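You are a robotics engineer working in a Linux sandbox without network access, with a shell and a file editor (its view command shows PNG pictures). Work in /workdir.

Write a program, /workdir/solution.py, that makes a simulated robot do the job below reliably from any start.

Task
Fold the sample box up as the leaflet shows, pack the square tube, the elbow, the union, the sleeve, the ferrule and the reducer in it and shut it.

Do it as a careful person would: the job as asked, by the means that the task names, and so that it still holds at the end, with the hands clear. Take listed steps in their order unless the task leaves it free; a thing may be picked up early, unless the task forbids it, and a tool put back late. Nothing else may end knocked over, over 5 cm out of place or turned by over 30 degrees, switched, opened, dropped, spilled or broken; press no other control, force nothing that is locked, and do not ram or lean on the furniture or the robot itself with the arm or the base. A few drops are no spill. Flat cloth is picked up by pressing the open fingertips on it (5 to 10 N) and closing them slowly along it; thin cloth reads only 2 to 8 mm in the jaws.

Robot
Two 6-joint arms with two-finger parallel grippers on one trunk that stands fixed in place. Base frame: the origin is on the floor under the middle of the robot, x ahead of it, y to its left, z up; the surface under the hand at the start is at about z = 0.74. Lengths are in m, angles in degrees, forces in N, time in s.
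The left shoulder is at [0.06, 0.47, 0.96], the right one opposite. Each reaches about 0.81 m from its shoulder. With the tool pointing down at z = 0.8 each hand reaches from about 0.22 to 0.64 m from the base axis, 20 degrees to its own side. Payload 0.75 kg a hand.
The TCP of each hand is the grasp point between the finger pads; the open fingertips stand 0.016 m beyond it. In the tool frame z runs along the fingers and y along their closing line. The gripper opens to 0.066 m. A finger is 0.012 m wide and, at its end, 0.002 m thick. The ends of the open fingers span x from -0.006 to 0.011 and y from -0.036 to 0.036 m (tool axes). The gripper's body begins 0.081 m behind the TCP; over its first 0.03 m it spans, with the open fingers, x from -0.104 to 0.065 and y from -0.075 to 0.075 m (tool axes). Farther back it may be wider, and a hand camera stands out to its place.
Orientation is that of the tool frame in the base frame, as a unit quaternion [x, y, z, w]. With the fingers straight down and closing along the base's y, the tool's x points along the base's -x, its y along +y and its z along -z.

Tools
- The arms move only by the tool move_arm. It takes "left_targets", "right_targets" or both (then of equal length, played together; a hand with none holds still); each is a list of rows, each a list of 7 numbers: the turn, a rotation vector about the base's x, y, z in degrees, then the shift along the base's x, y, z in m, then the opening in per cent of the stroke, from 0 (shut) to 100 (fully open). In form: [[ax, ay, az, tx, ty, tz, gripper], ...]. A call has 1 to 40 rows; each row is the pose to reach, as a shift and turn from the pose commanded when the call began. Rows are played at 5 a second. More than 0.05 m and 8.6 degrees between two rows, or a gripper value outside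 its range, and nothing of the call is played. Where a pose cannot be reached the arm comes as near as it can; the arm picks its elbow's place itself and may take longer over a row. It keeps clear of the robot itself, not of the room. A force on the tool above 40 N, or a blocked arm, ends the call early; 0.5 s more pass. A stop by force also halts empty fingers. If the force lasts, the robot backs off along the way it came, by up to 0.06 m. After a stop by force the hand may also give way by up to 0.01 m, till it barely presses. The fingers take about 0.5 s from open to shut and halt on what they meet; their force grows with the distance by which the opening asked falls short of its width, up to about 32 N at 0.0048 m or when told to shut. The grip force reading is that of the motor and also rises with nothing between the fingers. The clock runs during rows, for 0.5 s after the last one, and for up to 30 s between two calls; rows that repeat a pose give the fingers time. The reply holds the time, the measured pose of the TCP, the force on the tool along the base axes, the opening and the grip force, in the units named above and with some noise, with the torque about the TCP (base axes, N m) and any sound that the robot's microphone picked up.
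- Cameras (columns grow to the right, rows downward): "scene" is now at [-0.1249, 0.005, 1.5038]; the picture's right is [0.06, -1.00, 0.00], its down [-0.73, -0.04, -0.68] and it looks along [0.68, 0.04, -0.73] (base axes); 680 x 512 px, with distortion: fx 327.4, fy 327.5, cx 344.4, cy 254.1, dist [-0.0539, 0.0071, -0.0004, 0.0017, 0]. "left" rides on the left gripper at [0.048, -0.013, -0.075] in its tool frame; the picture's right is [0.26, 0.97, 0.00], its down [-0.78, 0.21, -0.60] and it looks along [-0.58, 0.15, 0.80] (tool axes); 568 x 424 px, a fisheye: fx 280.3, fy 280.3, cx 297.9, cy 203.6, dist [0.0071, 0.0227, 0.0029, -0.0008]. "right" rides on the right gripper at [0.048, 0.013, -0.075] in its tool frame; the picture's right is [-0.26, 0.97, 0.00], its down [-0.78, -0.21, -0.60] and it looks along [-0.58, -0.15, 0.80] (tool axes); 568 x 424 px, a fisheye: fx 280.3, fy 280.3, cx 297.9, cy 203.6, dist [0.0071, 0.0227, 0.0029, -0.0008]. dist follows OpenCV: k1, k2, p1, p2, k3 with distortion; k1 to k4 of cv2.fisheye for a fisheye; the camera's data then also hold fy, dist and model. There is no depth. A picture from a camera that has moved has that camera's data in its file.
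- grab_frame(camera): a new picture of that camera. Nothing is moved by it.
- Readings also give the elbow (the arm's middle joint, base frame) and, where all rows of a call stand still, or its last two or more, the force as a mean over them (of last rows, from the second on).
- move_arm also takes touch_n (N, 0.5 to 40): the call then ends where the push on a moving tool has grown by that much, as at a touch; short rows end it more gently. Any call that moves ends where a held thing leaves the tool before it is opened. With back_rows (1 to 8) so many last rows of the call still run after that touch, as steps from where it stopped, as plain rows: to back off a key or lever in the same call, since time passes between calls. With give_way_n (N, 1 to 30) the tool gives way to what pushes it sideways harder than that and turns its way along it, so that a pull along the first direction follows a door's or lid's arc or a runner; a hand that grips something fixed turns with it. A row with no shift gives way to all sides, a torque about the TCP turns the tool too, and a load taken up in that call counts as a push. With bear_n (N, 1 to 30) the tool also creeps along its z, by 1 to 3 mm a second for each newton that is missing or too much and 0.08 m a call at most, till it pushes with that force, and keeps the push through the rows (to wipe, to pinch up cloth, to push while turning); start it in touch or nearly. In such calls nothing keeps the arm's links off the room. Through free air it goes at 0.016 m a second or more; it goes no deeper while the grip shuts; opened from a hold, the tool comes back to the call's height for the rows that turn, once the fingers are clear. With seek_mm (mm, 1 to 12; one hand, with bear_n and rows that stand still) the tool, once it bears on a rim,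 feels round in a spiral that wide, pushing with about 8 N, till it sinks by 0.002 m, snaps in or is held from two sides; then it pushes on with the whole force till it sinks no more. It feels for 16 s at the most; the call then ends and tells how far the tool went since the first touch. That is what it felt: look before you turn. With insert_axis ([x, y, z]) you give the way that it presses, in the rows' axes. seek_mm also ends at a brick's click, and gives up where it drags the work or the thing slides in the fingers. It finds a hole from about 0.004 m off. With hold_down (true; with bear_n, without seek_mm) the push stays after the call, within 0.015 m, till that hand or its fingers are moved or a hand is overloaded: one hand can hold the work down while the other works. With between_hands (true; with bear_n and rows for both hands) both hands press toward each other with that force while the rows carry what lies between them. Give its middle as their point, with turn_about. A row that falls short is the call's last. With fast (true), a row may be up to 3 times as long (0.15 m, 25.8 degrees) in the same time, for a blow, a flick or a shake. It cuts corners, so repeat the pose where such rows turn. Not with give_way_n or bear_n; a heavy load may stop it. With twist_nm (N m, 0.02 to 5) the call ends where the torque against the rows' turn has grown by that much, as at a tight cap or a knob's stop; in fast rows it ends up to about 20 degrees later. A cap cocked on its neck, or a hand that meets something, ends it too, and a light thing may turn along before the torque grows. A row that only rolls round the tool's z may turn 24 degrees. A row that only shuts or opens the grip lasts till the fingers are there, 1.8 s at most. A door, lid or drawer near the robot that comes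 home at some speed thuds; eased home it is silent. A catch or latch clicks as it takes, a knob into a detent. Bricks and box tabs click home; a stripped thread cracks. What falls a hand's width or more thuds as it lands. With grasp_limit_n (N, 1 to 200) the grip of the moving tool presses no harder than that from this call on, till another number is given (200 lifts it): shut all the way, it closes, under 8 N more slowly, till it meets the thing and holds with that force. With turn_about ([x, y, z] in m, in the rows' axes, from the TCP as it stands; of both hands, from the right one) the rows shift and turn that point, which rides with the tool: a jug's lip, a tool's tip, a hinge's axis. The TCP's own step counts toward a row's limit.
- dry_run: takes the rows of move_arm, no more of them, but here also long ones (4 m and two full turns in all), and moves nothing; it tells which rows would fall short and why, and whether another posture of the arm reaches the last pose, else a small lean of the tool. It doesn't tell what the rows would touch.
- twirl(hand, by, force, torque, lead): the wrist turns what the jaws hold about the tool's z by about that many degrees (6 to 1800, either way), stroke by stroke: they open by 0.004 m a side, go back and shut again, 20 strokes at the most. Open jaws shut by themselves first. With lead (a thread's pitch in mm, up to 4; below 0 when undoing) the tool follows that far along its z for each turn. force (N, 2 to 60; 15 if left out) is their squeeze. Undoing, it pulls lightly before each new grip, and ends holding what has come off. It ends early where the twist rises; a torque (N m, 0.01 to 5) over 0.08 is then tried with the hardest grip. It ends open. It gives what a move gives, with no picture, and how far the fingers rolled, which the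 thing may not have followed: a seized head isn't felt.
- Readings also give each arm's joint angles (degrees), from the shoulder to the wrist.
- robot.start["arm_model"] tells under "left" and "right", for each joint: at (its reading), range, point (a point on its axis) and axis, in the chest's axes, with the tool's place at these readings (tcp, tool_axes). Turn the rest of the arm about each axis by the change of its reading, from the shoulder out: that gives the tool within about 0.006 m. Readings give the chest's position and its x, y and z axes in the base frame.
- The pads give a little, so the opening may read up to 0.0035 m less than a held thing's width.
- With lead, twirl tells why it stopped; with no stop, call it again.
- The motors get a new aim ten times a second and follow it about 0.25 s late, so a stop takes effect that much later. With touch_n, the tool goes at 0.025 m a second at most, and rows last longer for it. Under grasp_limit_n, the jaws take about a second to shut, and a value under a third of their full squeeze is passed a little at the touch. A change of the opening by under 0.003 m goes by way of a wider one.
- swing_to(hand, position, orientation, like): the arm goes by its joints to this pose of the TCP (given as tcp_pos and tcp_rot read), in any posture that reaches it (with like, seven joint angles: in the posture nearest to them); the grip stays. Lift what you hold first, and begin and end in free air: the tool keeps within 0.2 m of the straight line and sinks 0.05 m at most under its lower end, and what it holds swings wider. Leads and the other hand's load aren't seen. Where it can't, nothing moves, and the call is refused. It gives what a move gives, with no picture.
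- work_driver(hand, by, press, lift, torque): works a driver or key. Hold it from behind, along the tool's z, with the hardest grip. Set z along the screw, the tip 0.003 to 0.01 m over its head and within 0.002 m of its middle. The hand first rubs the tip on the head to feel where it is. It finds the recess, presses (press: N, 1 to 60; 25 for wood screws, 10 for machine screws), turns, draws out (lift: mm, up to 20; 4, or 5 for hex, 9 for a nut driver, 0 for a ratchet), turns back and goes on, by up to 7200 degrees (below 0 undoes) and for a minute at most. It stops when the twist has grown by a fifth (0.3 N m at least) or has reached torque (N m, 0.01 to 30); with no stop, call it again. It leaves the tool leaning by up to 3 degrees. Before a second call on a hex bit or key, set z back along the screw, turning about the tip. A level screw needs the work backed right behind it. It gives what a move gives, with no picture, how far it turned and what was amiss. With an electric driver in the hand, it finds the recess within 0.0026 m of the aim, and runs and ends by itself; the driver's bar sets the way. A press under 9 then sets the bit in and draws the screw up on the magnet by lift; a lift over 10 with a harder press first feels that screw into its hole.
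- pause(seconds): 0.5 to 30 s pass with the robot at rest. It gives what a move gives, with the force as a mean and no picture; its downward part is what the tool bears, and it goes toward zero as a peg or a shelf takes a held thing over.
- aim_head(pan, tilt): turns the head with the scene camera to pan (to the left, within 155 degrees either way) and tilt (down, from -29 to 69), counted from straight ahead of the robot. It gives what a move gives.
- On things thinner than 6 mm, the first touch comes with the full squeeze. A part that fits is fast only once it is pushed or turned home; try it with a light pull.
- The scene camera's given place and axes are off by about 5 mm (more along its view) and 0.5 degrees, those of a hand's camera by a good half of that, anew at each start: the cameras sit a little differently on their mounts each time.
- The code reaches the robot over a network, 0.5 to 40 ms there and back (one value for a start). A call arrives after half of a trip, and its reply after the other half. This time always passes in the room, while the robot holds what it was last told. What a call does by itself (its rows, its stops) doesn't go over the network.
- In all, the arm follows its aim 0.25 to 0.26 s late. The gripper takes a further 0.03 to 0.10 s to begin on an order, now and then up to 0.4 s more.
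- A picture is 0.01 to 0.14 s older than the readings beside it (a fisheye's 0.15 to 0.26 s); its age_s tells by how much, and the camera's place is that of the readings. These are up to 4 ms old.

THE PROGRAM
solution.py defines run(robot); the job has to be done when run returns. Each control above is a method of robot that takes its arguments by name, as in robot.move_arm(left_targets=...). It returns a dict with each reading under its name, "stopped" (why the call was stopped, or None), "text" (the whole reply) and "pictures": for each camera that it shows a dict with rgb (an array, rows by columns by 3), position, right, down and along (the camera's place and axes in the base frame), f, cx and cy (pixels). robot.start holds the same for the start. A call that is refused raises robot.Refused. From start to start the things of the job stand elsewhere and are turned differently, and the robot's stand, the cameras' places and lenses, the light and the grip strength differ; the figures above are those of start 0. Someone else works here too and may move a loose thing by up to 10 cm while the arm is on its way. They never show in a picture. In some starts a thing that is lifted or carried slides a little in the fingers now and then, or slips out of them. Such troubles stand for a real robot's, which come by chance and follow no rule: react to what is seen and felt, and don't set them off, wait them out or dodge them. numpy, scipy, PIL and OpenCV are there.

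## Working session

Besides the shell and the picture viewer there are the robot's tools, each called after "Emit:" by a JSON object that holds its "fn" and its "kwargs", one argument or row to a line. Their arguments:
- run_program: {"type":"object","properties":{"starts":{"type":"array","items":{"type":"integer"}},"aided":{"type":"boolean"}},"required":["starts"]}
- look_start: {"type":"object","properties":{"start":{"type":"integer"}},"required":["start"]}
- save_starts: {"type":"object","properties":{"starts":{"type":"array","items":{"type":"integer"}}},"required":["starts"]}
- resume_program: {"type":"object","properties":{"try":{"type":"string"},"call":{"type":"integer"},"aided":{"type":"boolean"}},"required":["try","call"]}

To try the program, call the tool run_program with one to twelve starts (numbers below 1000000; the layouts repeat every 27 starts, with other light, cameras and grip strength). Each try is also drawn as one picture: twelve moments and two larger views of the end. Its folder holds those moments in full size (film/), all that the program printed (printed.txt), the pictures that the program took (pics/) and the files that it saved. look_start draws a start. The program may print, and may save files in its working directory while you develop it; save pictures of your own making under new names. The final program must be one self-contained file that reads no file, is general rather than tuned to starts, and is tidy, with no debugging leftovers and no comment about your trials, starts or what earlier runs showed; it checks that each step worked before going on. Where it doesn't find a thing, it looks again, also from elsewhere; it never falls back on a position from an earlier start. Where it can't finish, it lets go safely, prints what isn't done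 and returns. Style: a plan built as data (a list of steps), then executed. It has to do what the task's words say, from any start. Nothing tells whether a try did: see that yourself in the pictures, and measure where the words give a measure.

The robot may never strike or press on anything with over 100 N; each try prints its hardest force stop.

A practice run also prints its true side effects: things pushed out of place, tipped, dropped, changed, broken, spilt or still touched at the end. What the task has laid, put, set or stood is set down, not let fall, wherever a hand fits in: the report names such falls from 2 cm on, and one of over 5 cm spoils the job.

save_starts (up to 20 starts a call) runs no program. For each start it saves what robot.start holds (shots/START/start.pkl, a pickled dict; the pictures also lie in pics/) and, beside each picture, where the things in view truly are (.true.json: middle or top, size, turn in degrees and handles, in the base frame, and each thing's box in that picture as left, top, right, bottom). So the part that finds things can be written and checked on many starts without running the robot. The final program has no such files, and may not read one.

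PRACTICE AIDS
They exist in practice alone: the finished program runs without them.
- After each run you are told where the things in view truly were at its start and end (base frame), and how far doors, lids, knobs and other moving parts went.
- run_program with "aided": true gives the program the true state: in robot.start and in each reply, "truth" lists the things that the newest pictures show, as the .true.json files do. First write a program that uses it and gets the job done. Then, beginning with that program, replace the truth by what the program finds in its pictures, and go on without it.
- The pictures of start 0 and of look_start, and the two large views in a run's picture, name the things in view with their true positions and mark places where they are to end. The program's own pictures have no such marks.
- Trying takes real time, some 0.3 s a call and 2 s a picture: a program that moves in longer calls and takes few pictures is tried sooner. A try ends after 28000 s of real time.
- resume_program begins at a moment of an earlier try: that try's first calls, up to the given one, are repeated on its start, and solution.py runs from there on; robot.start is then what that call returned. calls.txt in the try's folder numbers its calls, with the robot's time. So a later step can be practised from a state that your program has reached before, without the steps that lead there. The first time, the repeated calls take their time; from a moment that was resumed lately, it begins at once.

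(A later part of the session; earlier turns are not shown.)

```bash
cd /workdir; cat runs/004_start7/calls.txt | tr '\n' ';'; ls runs/004_start7/pics/*.png | xargs -n1 basename | tr '\n' ' '; mkdir -p tools; cat > tools/mont.py <<'E'
import sys,glob,os
from PIL import Image,ImageDraw
def mont(files,out,cols=3,w=568,rot=True):
    ims=[]
    for f in files:
        im=Image.open(f).convert('RGB')
        if rot and ('left' in os.path.basename(f) or 'right' in os.path.basename(f)): im=im.rotate(180)
        im=im.resize((w,int(w*im.height/im.width)),Image.LANCZOS)
        ImageDraw.Draw(im).text((4,4),os.path.basename(f),fill=(255,255,0))
        ims.append(im)
    h=max(i.height for i in ims)
    W=Image.new('RGB',(w*cols,h*((len(ims)+cols-1)//cols)))
    for i,im in enumerate(ims): W.paste(im,((i%cols)*w,(i//cols)*h))
    W.save(out)
if __name__=='__main__':
    mont(sys.argv[4:],sys.argv[1],int(sys.argv[2]),int(sys.argv[3]))
E
python3 tools/mont.py /tmp/a.png 3 568 $(ls runs/004_start7/pics/*.png | sed -n '4,15p')
```

```text
1 2.0 s move_arm;2 4.3 s move_arm;3 4.3 s grab_frame;4 5.9 s move_arm;5 5.9 s grab_frame;6 7.3 s move_arm;7 7.3 s grab_frame;8 8.9 s move_arm;9 8.9 s grab_frame;10 10.2 s move_arm;11 10.3 s grab_frame;12 11.8 s move_arm;13 11.9 s grab_frame;14 13.2 s move_arm;15 13.2 s grab_frame;16 16.6 s move_arm;17 19.7 s move_arm;18 19.8 s grab_frame;19 21.0 s move_arm;20 21.0 s grab_frame;21 22.4 s move_arm;22 22.4 s grab_frame;23 23.4 s move_arm;24 23.5 s grab_frame;25 24.2 s move_arm;26 24.3 s grab_frame;27 25.3 s move_arm;28 25.4 s grab_frame;29 28.1 s move_arm;30 28.1 s grab_frame;31 29.9 s move_arm;32 29.9 s grab_frame;33 31.5 s move_arm;34 31.5 s grab_frame;35 33.3 s move_arm;36 33.3 s grab_frame;37 34.8 s move_arm;38 34.9 s grab_frame;39 36.6 s move_arm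;40 36.7 s grab_frame;41 37.8 s move_arm;42 37.8 s grab_frame;43 38.6 s move_arm;44 38.6 s grab_frame;45 39.4 s move_arm;46 39.4 s grab_frame;47 42.1 s move_arm;48 42.1 s grab_frame;49 42.2 s grab_frame;50 45.9 s move_arm;51 46.0 s grab_frame;52 46.0 s grab_frame;53 46.0 s grab_frame;000_left.png 000_right.png 000_scene.png 003_left.png 006_left.png 008_left.png 010_left.png 012_left.png 015_left.png 017_left.png 021_right.png 023_right.png 025_right.png 027_right.png 029_right.png 032_right.png 034_right.png 036_right.png 039_right.png 041_right.png 043_right.png 046_right.png 048_right.png 050_right.png 052_right.png 055_scene.png 056_right.png 058_left.png 059_right.png 060_scene.png 
```

View /tmp/a.png

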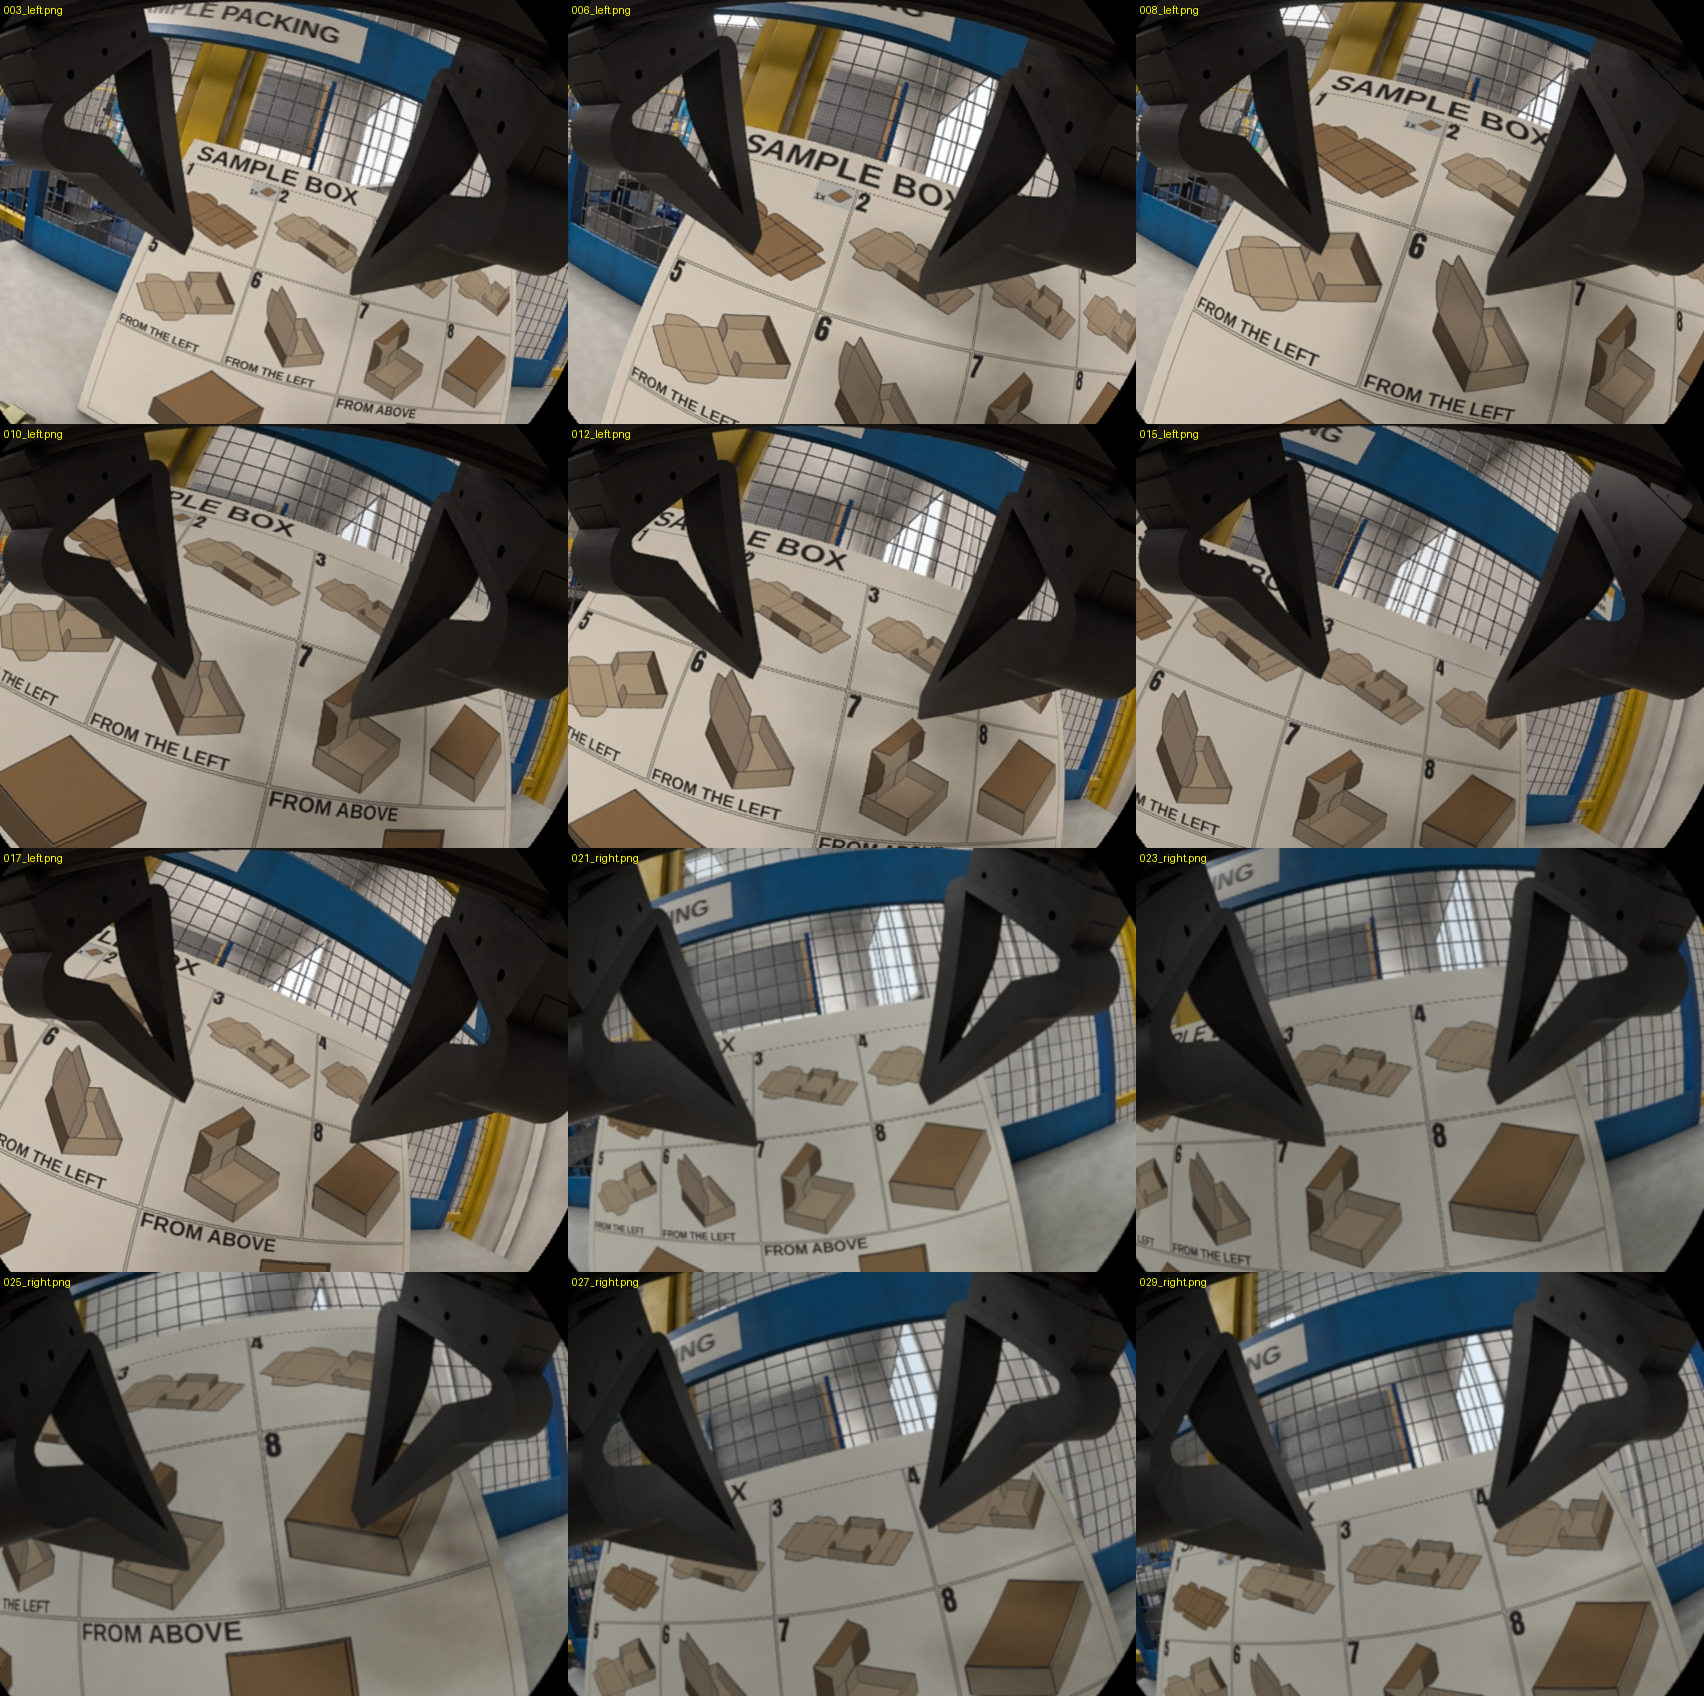

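```bash
cd /workdir; P=runs/004_start7/pics; python3 tools/mont.py /tmp/a.png 3 568 $P/032_right.png $P/036_right.png $P/043_right.png $P/052_right.png $P/055_scene.png $P/056_right.png $P/058_left.png $P/059_right.png $P/060_scene.png; find / -iname "*aloha*" -o -iname "*vx300*" 2>/dev/null | grep -v ^/proc | head
```

```text
(no output)
```

View /tmp/a.png

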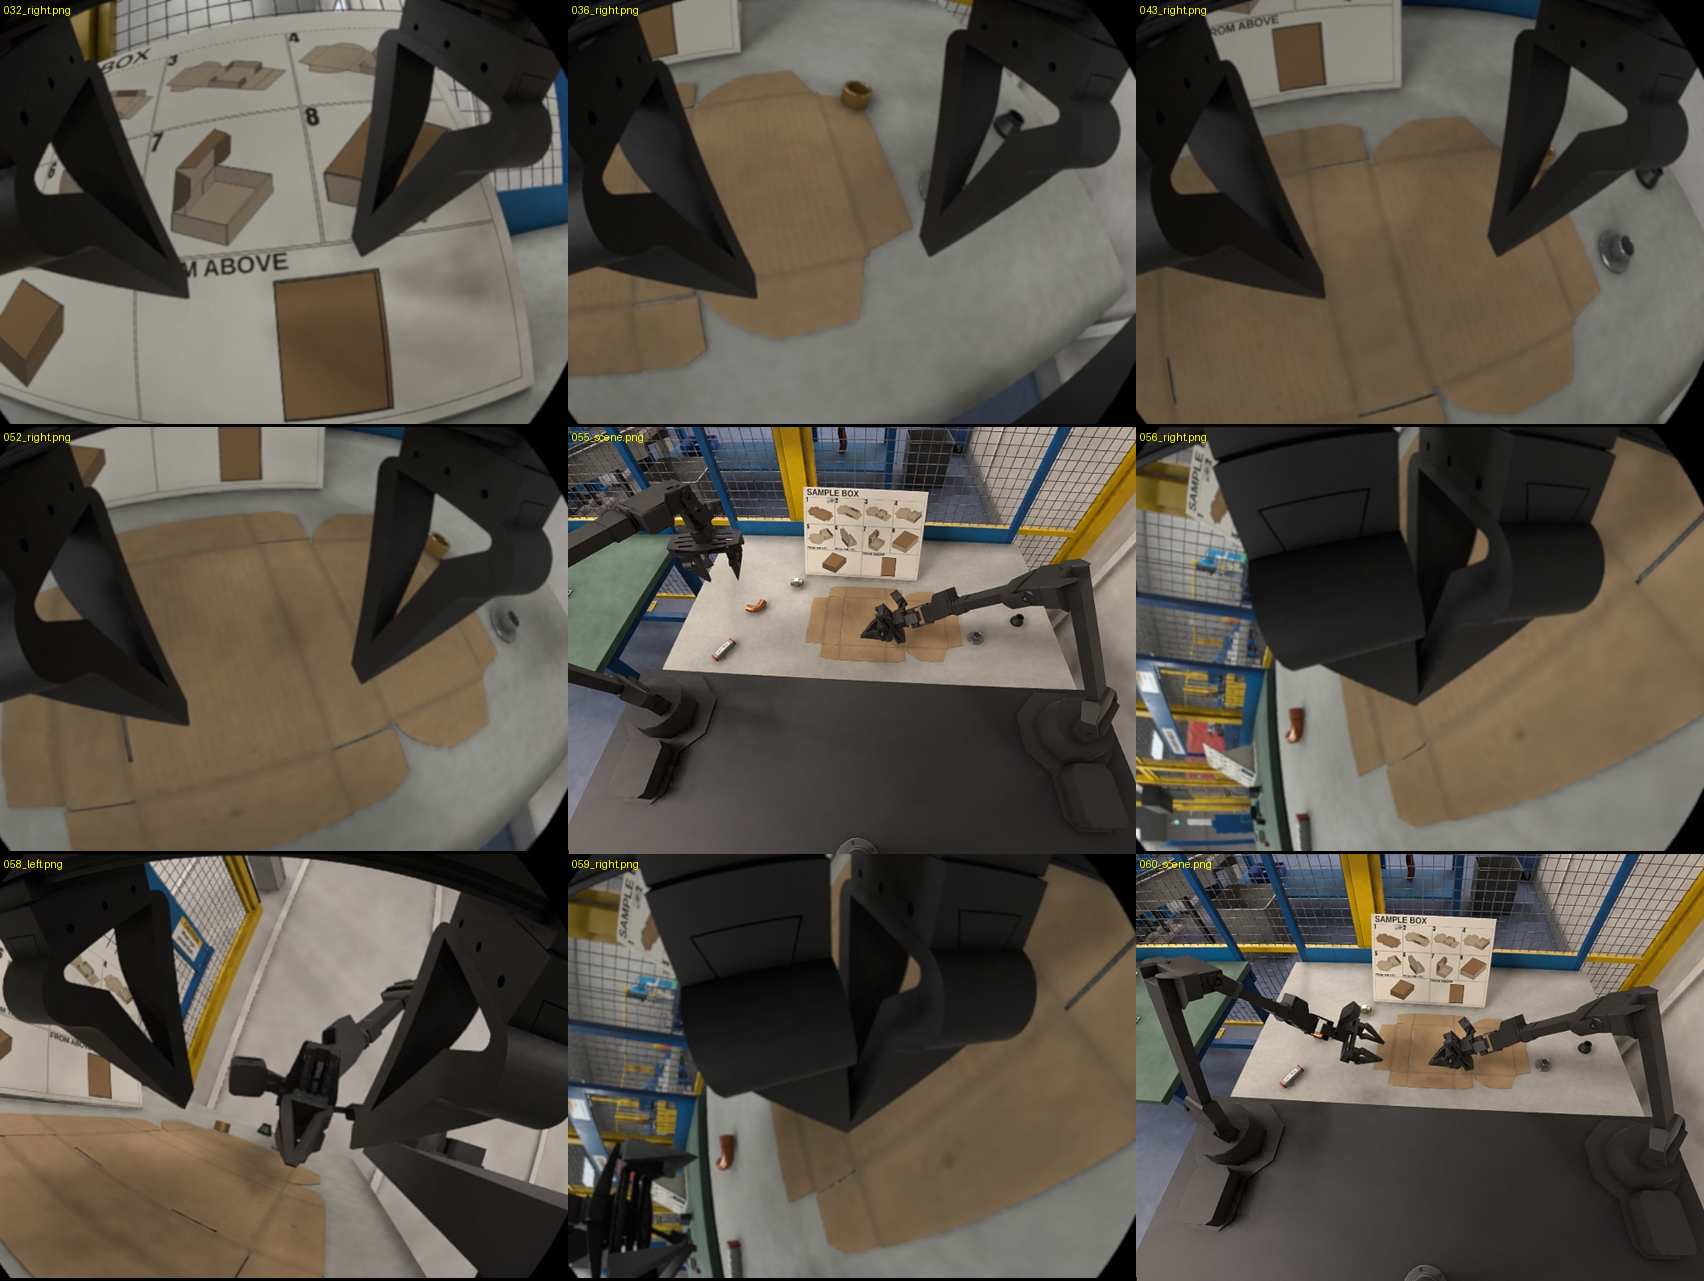

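```bash
cd /workdir; cat > tools/cam.py <<'E'
import numpy as np, cv2, json
from PIL import Image
from scipy.spatial.transform import Rotation as Rot
class Cam:
    def __init__(s,d):
        s.rgb=d['rgb']; s.p=np.array(d['position'],float)
        R=np.array([d['right'],d['down'],d['along']],float).T
        u,_,v=np.linalg.svd(R); s.R=u@v
        s.f=np.array([d['f'],d.get('fy',d['f'])]); s.c=np.array([d['cx'],d['cy']]); s.k=np.array(d['dist'],float); s.fish=d['model']=='fisheye'
    def pix(s,q):
        if s.fish:
            r=np.hypot(q[...,0],q[...,1])+1e-12; t=np.arctan2(r,q[...,2]); t2=t*t; k=s.k
            d=t*(1+t2*(k[0]+t2*(k[1]+t2*(k[2]+t2*k[3]))))/r
            return q[...,:2]*d[...,None]*s.f+s.c
        x=q[...,0]/q[...,2]; y=q[...,1]/q[...,2]; r2=x*x+y*y; k=s.k
        g=1+r2*(k[0]+r2*(k[1]+r2*k[4]))
        return np.stack([x*g+2*k[2]*x*y+k[3]*(r2+2*x*x),y*g+k[2]*(r2+2*y*y)+2*k[3]*x*y],-1)*s.f+s.c
    def project(s,P): return s.pix((np.asarray(P,float)-s.p)@s.R)
    def rays_local(s,uv):
        uv=np.asarray(uv,float).reshape(-1,1,2); K=np.array([[s.f[0],0,s.c[0]],[0,s.f[1],s.c[1]],[0,0,1]])
        n=(cv2.fisheye.undistortPoints(uv,K,s.k) if s.fish else cv2.undistortPoints(uv,K,s.k)).reshape(-1,2)
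        d=np.c_[n,np.ones(len(n))]; return d/np.linalg.norm(d,axis=1,keepdims=True)
    def rays(s,uv): return s.rays_local(uv)@s.R.T
    def ground(s,uv,z):
        d=s.rays(uv); return s.p+d*((z-s.p[2])/d[:,2])[:,None]
def load(png):
    d=json.load(open(png[:-4]+'.json')); d['rgb']=np.array(Image.open(png).convert('RGB')); return Cam(d)
def rectify(cam,c,yaw,xr=(-.19,.19),yr=(-.22,.35),res=0.0005,z=0.7415):
    X,Y=np.meshgrid(np.arange(*xr,res),np.arange(*yr,res),indexing='ij')
    cs,sn=np.cos(yaw),np.sin(yaw)
    P=np.stack([c[0]+cs*X-sn*Y,c[1]+sn*X+cs*Y,np.full_like(X,z)],-1)
    uv=cam.project(P).astype(np.float32)
    return cv2.remap(cam.rgb,uv[...,0],uv[...,1],cv2.INTER_CUBIC)
E
cat > solution.py <<'E'
import numpy as np, pickle
from scipy.spatial.transform import Rotation as Rot
def run(robot):
    s=robot.start; log=[]
    cmd={h:(np.array(s[h+'_tcp_pos']),Rot.from_quat(s[h+'_tcp_rot'])) for h in ('left','right')}
    def go(hand,p,R,g=100):
        nonlocal s
        p0,R0=cmd[hand]
        rv=(R*R0.inv()).as_rotvec(degrees=True);d=np.array(p)-p0
        n=int(max(np.linalg.norm(rv)/8,np.linalg.norm(d)/0.04))+1
        rows=[list(rv*(i+1)/n)+list(d*(i+1)/n)+[g] for i in range(n)]
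        s=robot.move_arm(**{hand+'_targets':rows+[rows[-1]]*2})
        cmd[hand]=(np.array(p),R)
        if s['stopped'] or 'out of reach' in s['text']: print(p,s['stopped'],[l for l in s['text'].split('\n') if 'reach' in l])
    def shot(h):
        r=robot.grab_frame(camera=h)
        log.append(dict(h=h,cmd=cmd[h],s={k:v for k,v in s.items()},r=r))
    D=Rot.from_quat([0,1,0,0])
    Rz=lambda a:Rot.from_euler('z',a,degrees=True)
    Ry=lambda a:Rot.from_euler('y',a,degrees=True)
    rng=np.random.default_rng(0)
    go('left',[0.33,0.35,1.0],D); go('right',[0.33,-0.35,1.0],D)
    r=robot.grab_frame(camera='scene'); log.append(dict(h='scene',r=r))
    for h,sg in (('left',1),('right',-1)):
        for p,a,b in [([0.36,0.1,0.95],0,0),([0.36,0.0,0.92],0,-45),([0.45,0.12,0.9],0,-90),([0.45,0.2,0.9],0,-90),([0.45,0.2,0.82],-20,-90),([0.35,0.2,0.82],-20,-90),([0.3,0.15,0.82],-10,-45),([0.3,0.05,0.82],-10,-45),([0.3,0.05,0.82],-10,0),([0.3,0.15,0.82],-10,0),([0.42,0.1,0.82],-10,-45),([0.5,0.15,0.82],-15,-90),([0.5,0.05,0.82],-35,-60),([0.4,-0.05,0.82],-35,-60),([0.3,0.15,0.82],-10,-45),([0.3,0.25,0.88],0,-45),([0.3,0.15,0.82],-10,-45)]:
            go(h,[p[0],p[1]*sg,p[2]],Rz(b*sg)*Ry(a)*D); shot(h)
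        go(h,[0.33,0.35*sg,1.0],D)
    pickle.dump(dict(log=log,start=robot.start),open('log.pkl','wb'))
E
```

```text
(no output)
```

Emit:
{"fn": "run_program", "kwargs": {
  "starts": [7,24],
  "aided": true
}}

```text
start 7: the program ran to its end; ended at 74 s after 73 calls; force stops 0; side effects: none; picture: runs/005_start7/film.png
truly, at the start (base frame, m): sample box middle [0.442, 0.01, 0.741], turned 180.0 degrees; square tube middle [0.298, 0.448, 0.75], turned -30.0 degrees; sample box inside top [0.442, 0.009, 0.742], turned 180.0 degrees; elbow middle [0.475, 0.386, 0.752], turned -103.0 degrees; union middle [0.596, 0.264, 0.755], turned 92.0 degrees; sleeve middle [0.518, -0.3, 0.752], turned 121.0 degrees; ferrule middle [0.389, -0.353, 0.751], turned -144.0 degrees; reducer middle [0.466, -0.507, 0.755], turned -48.0 degrees; sample box lid middle [0.441, -0.19, 0.741], turned to 0.0 degrees (shut 90.0, open 0.0); sample box right lid wing middle [0.323, -0.193, 0.741], turned to -0.0 degrees (shut 90.0, open 0.0); sample box back wall middle [0.442, -0.092, 0.741], turned to -0.0 degrees (shut 90.0, open 0.0); sample box right back ear middle [0.314, -0.091, 0.741], turned to -0.0 degrees (shut 90.0, open 0.0); sample box lid flap middle [0.441, -0.284, 0.741], turned to -0.0 degrees (shut 90.0, open 0.0); sample box right front ear middle [0.315, 0.112, 0.741], turned to -0.0 degrees (shut 90.0, open 0.0); sample box left lid wing middle [0.56, -0.194, 0.741], turned to 0.0 degrees (shut 90.0, open 0.0); sample box right side middle [0.314, 0.01, 0.741], turned to -0.0 degrees (shut 90.0, open 0.0)
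truly, at the end (base frame, m): sample box middle [0.442, 0.01, 0.741], turned 180.0 degrees; square tube middle [0.298, 0.448, 0.75], turned -30.0 degrees; sample box inside top [0.442, 0.009, 0.742], turned 180.0 degrees; elbow middle [0.475, 0.386, 0.752], turned -103.0 degrees; union middle [0.596, 0.264, 0.755], turned 92.0 degrees; sleeve middle [0.518, -0.3, 0.752], turned 121.0 degrees; ferrule middle [0.389, -0.353, 0.751], turned -144.0 degrees; reducer middle [0.466, -0.507, 0.755], turned -48.0 degrees; sample box lid flap middle [0.441, -0.284, 0.741], turned to -0.0 degrees (shut 90.0, open 0.0); sample box right lid wing middle [0.323, -0.193, 0.741], turned to -0.0 degrees (shut 90.0, open 0.0); sample box lid middle [0.441, -0.19, 0.741], turned to 0.0 degrees (shut 90.0, open 0.0); sample box inner wall middle [0.443, 0.17, 0.741], turned to -0.0 degrees (shut 90.0, open 0.0); sample box wall top middle [0.442, 0.141, 0.741], turned to -0.0 degrees (shut 90.0, open 0.0); sample box right front ear middle [0.315, 0.112, 0.741], turned to -0.0 degrees (shut 90.0, open 0.0); sample box right back ear middle [0.314, -0.091, 0.741], turned to -0.0 degrees (shut 90.0, open 0.0); sample box front wall middle [0.442, 0.111, 0.741], turned to -0.0 degrees (shut 90.0, open 0.0)
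truly, parts that move: sample box lid turns from 90 (shut) to 0 (open) degrees: 0 at the start, 0 to 0 on the way, 0 at the end; sample box right lid wing turns from 90 (shut) to 0 (open) degrees: -0 at the start, -0 to -0 on the way, -0 at the end; sample box back wall turns from 90 (shut) to 0 (open) degrees: -0 at the start, -0 to -0 on the way, -0 at the end; sample box right back ear turns from 90 (shut) to 0 (open) degrees: -0 at the start, -0 to -0 on the way, -0 at the end; sample box lid flap turns from 90 (shut) to 0 (open) degrees: -0 at the start, -0 to -0 on the way, -0 at the end; sample box right front ear turns from 90 (shut) to 0 (open) degrees: -0 at the start, -0 to -0 on the way, -0 at the end; sample box left lid wing turns from 90 (shut) to 0 (open) degrees: 0 at the start, 0 to 0 on the way, 0 at the end; sample box right side turns from 90 (shut) to 0 (open) degrees: -0 at the start, -0 to -0 on the way, -0 at the end

start 24: the program ran to its end; ended at 74 s after 73 calls; force stops 0; side effects: none; picture: runs/005_start24/film.png
truly, at the start (base frame, m): sample box middle [0.38, -0.057, 0.741], turned 1.0 degrees; square tube middle [0.636, 0.389, 0.75], turned -113.0 degrees; sample box inside top [0.38, -0.055, 0.742], turned 1.0 degrees; elbow middle [0.443, 0.312, 0.752], turned -121.0 degrees; union middle [0.59, 0.253, 0.755], turned -59.0 degrees; sleeve middle [0.522, -0.33, 0.75], turned 30.0 degrees; ferrule middle [0.657, -0.274, 0.751], turned -14.0 degrees; reducer middle [0.277, -0.266, 0.755], turned -168.0 degrees; sample box lid middle [0.377, 0.143, 0.741], turned to 0.0 degrees (shut 90.0, open 0.0); sample box left lid wing middle [0.259, 0.145, 0.741], turned to 0.0 degrees (shut 90.0, open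 0.0); sample box back wall middle [0.379, 0.045, 0.741], turned to -0.0 degrees (shut 90.0, open 0.0); sample box lid flap middle [0.376, 0.237, 0.741], turned to -0.0 degrees (shut 90.0, open 0.0); sample box left back ear middle [0.251, 0.042, 0.741], turned to 0.0 degrees (shut 90.0, open 0.0); sample box right lid wing middle [0.496, 0.148, 0.741], turned to 0.0 degrees (shut 90.0, open 0.0); sample box right back ear middle [0.507, 0.046, 0.741], turned to 0.0 degrees (shut 90.0, open 0.0); sample box left side middle [0.252, -0.059, 0.741], turned to -0.0 degrees (shut 90.0, open 0.0)
truly, at the end (base frame, m): sample box middle [0.38, -0.057, 0.741], turned 1.0 degrees; square tube middle [0.636, 0.389, 0.75], turned -113.0 degrees; sample box inside top [0.38, -0.055, 0.742], turned 1.0 degrees; elbow middle [0.443, 0.312, 0.752], turned -121.0 degrees; union middle [0.59, 0.253, 0.755], turned -59.0 degrees; sleeve middle [0.522, -0.33, 0.75], turned 30.0 degrees; ferrule middle [0.657, -0.274, 0.751], turned -14.0 degrees; reducer middle [0.277, -0.266, 0.755], turned -168.0 degrees; sample box lid flap middle [0.376, 0.237, 0.741], turned to -0.0 degrees (shut 90.0, open 0.0); sample box inner wall middle [0.383, -0.217, 0.741], turned to -0.0 degrees (shut 90.0, open 0.0); sample box wall top middle [0.382, -0.188, 0.741], turned to -0.0 degrees (shut 90.0, open 0.0); sample box front wall middle [0.382, -0.158, 0.741], turned to -0.0 degrees (shut 90.0, open 0.0); sample box left front ear middle [0.254, -0.16, 0.741], turned to -0.0 degrees (shut 90.0, open 0.0); sample box lid middle [0.377, 0.143, 0.741], turned to 0.0 degrees (shut 90.0, open 0.0); sample box left lid wing middle [0.259, 0.145, 0.741], turned to 0.0 degrees (shut 90.0, open 0.0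); sample box right lid wing middle [0.496, 0.148, 0.741], turned to 0.0 degrees (shut 90.0, open 0.0)
truly, parts that move: sample box lid turns from 90 (shut) to 0 (open) degrees: 0 at the start, 0 to 0 on the way, 0 at the end; sample box left lid wing turns from 90 (shut) to 0 (open) degrees: 0 at the start, 0 to 0 on the way, 0 at the end; sample box back wall turns from 90 (shut) to 0 (open) degrees: -0 at the start, -0 to -0 on the way, -0 at the end; sample box lid flap turns from 90 (shut) to 0 (open) degrees: -0 at the start, -0 to -0 on the way, -0 at the end; sample box left back ear turns from 90 (shut) to 0 (open) degrees: 0 at the start, 0 to 0 on the way, 0 at the end; sample box right lid wing turns from 90 (shut) to 0 (open) degrees: 0 at the start, 0 to 0 on the way, 0 at the end; sample box right back ear turns from 90 (shut) to 0 (open) degrees: 0 at the start, 0 to 0 on the way, 0 at the end; sample box left side turns from 90 (shut) to 0 (open) degrees: -0 at the start, -0 to -0 on the way, -0 at the end
```

```bash
cd /workdir; ls runs runs/*24
```

```text
runs:
003_start7
004_start7
005_start24
005_start7

runs/005_start24:
calls.txt
film
film.png
log.pkl
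pics
printed.txt
solution.py
```

```bash
cd /workdir; cat runs/005_start*/printed.txt; python3 - <<'E'
import sys,pickle; sys.path.insert(0,'tools')
from cam import *
L=pickle.load(open('runs/005_start7/log.pkl','rb'))['log']
print(L[1]['r'].keys())
ims=[]
for i in [0,1,2,18,19,20]:
    e=L[i]; c=Cam(e['r']['pictures'][e['h']])
    ims.append(rectify(c,[0.442,0.01],np.radians(179.8),res=0.0007))
W=np.vstack([np.hstack(ims[0:2]),np.hstack(ims[2:4]),np.hstack(ims[4:6])])
Image.fromarray(W).save('/tmp/a.png'); print(W.shape)
E
```

```text
dict_keys(['stopped', 'text', 'taken', 'truth', 'pictures'])
(1629, 1630, 3)
```

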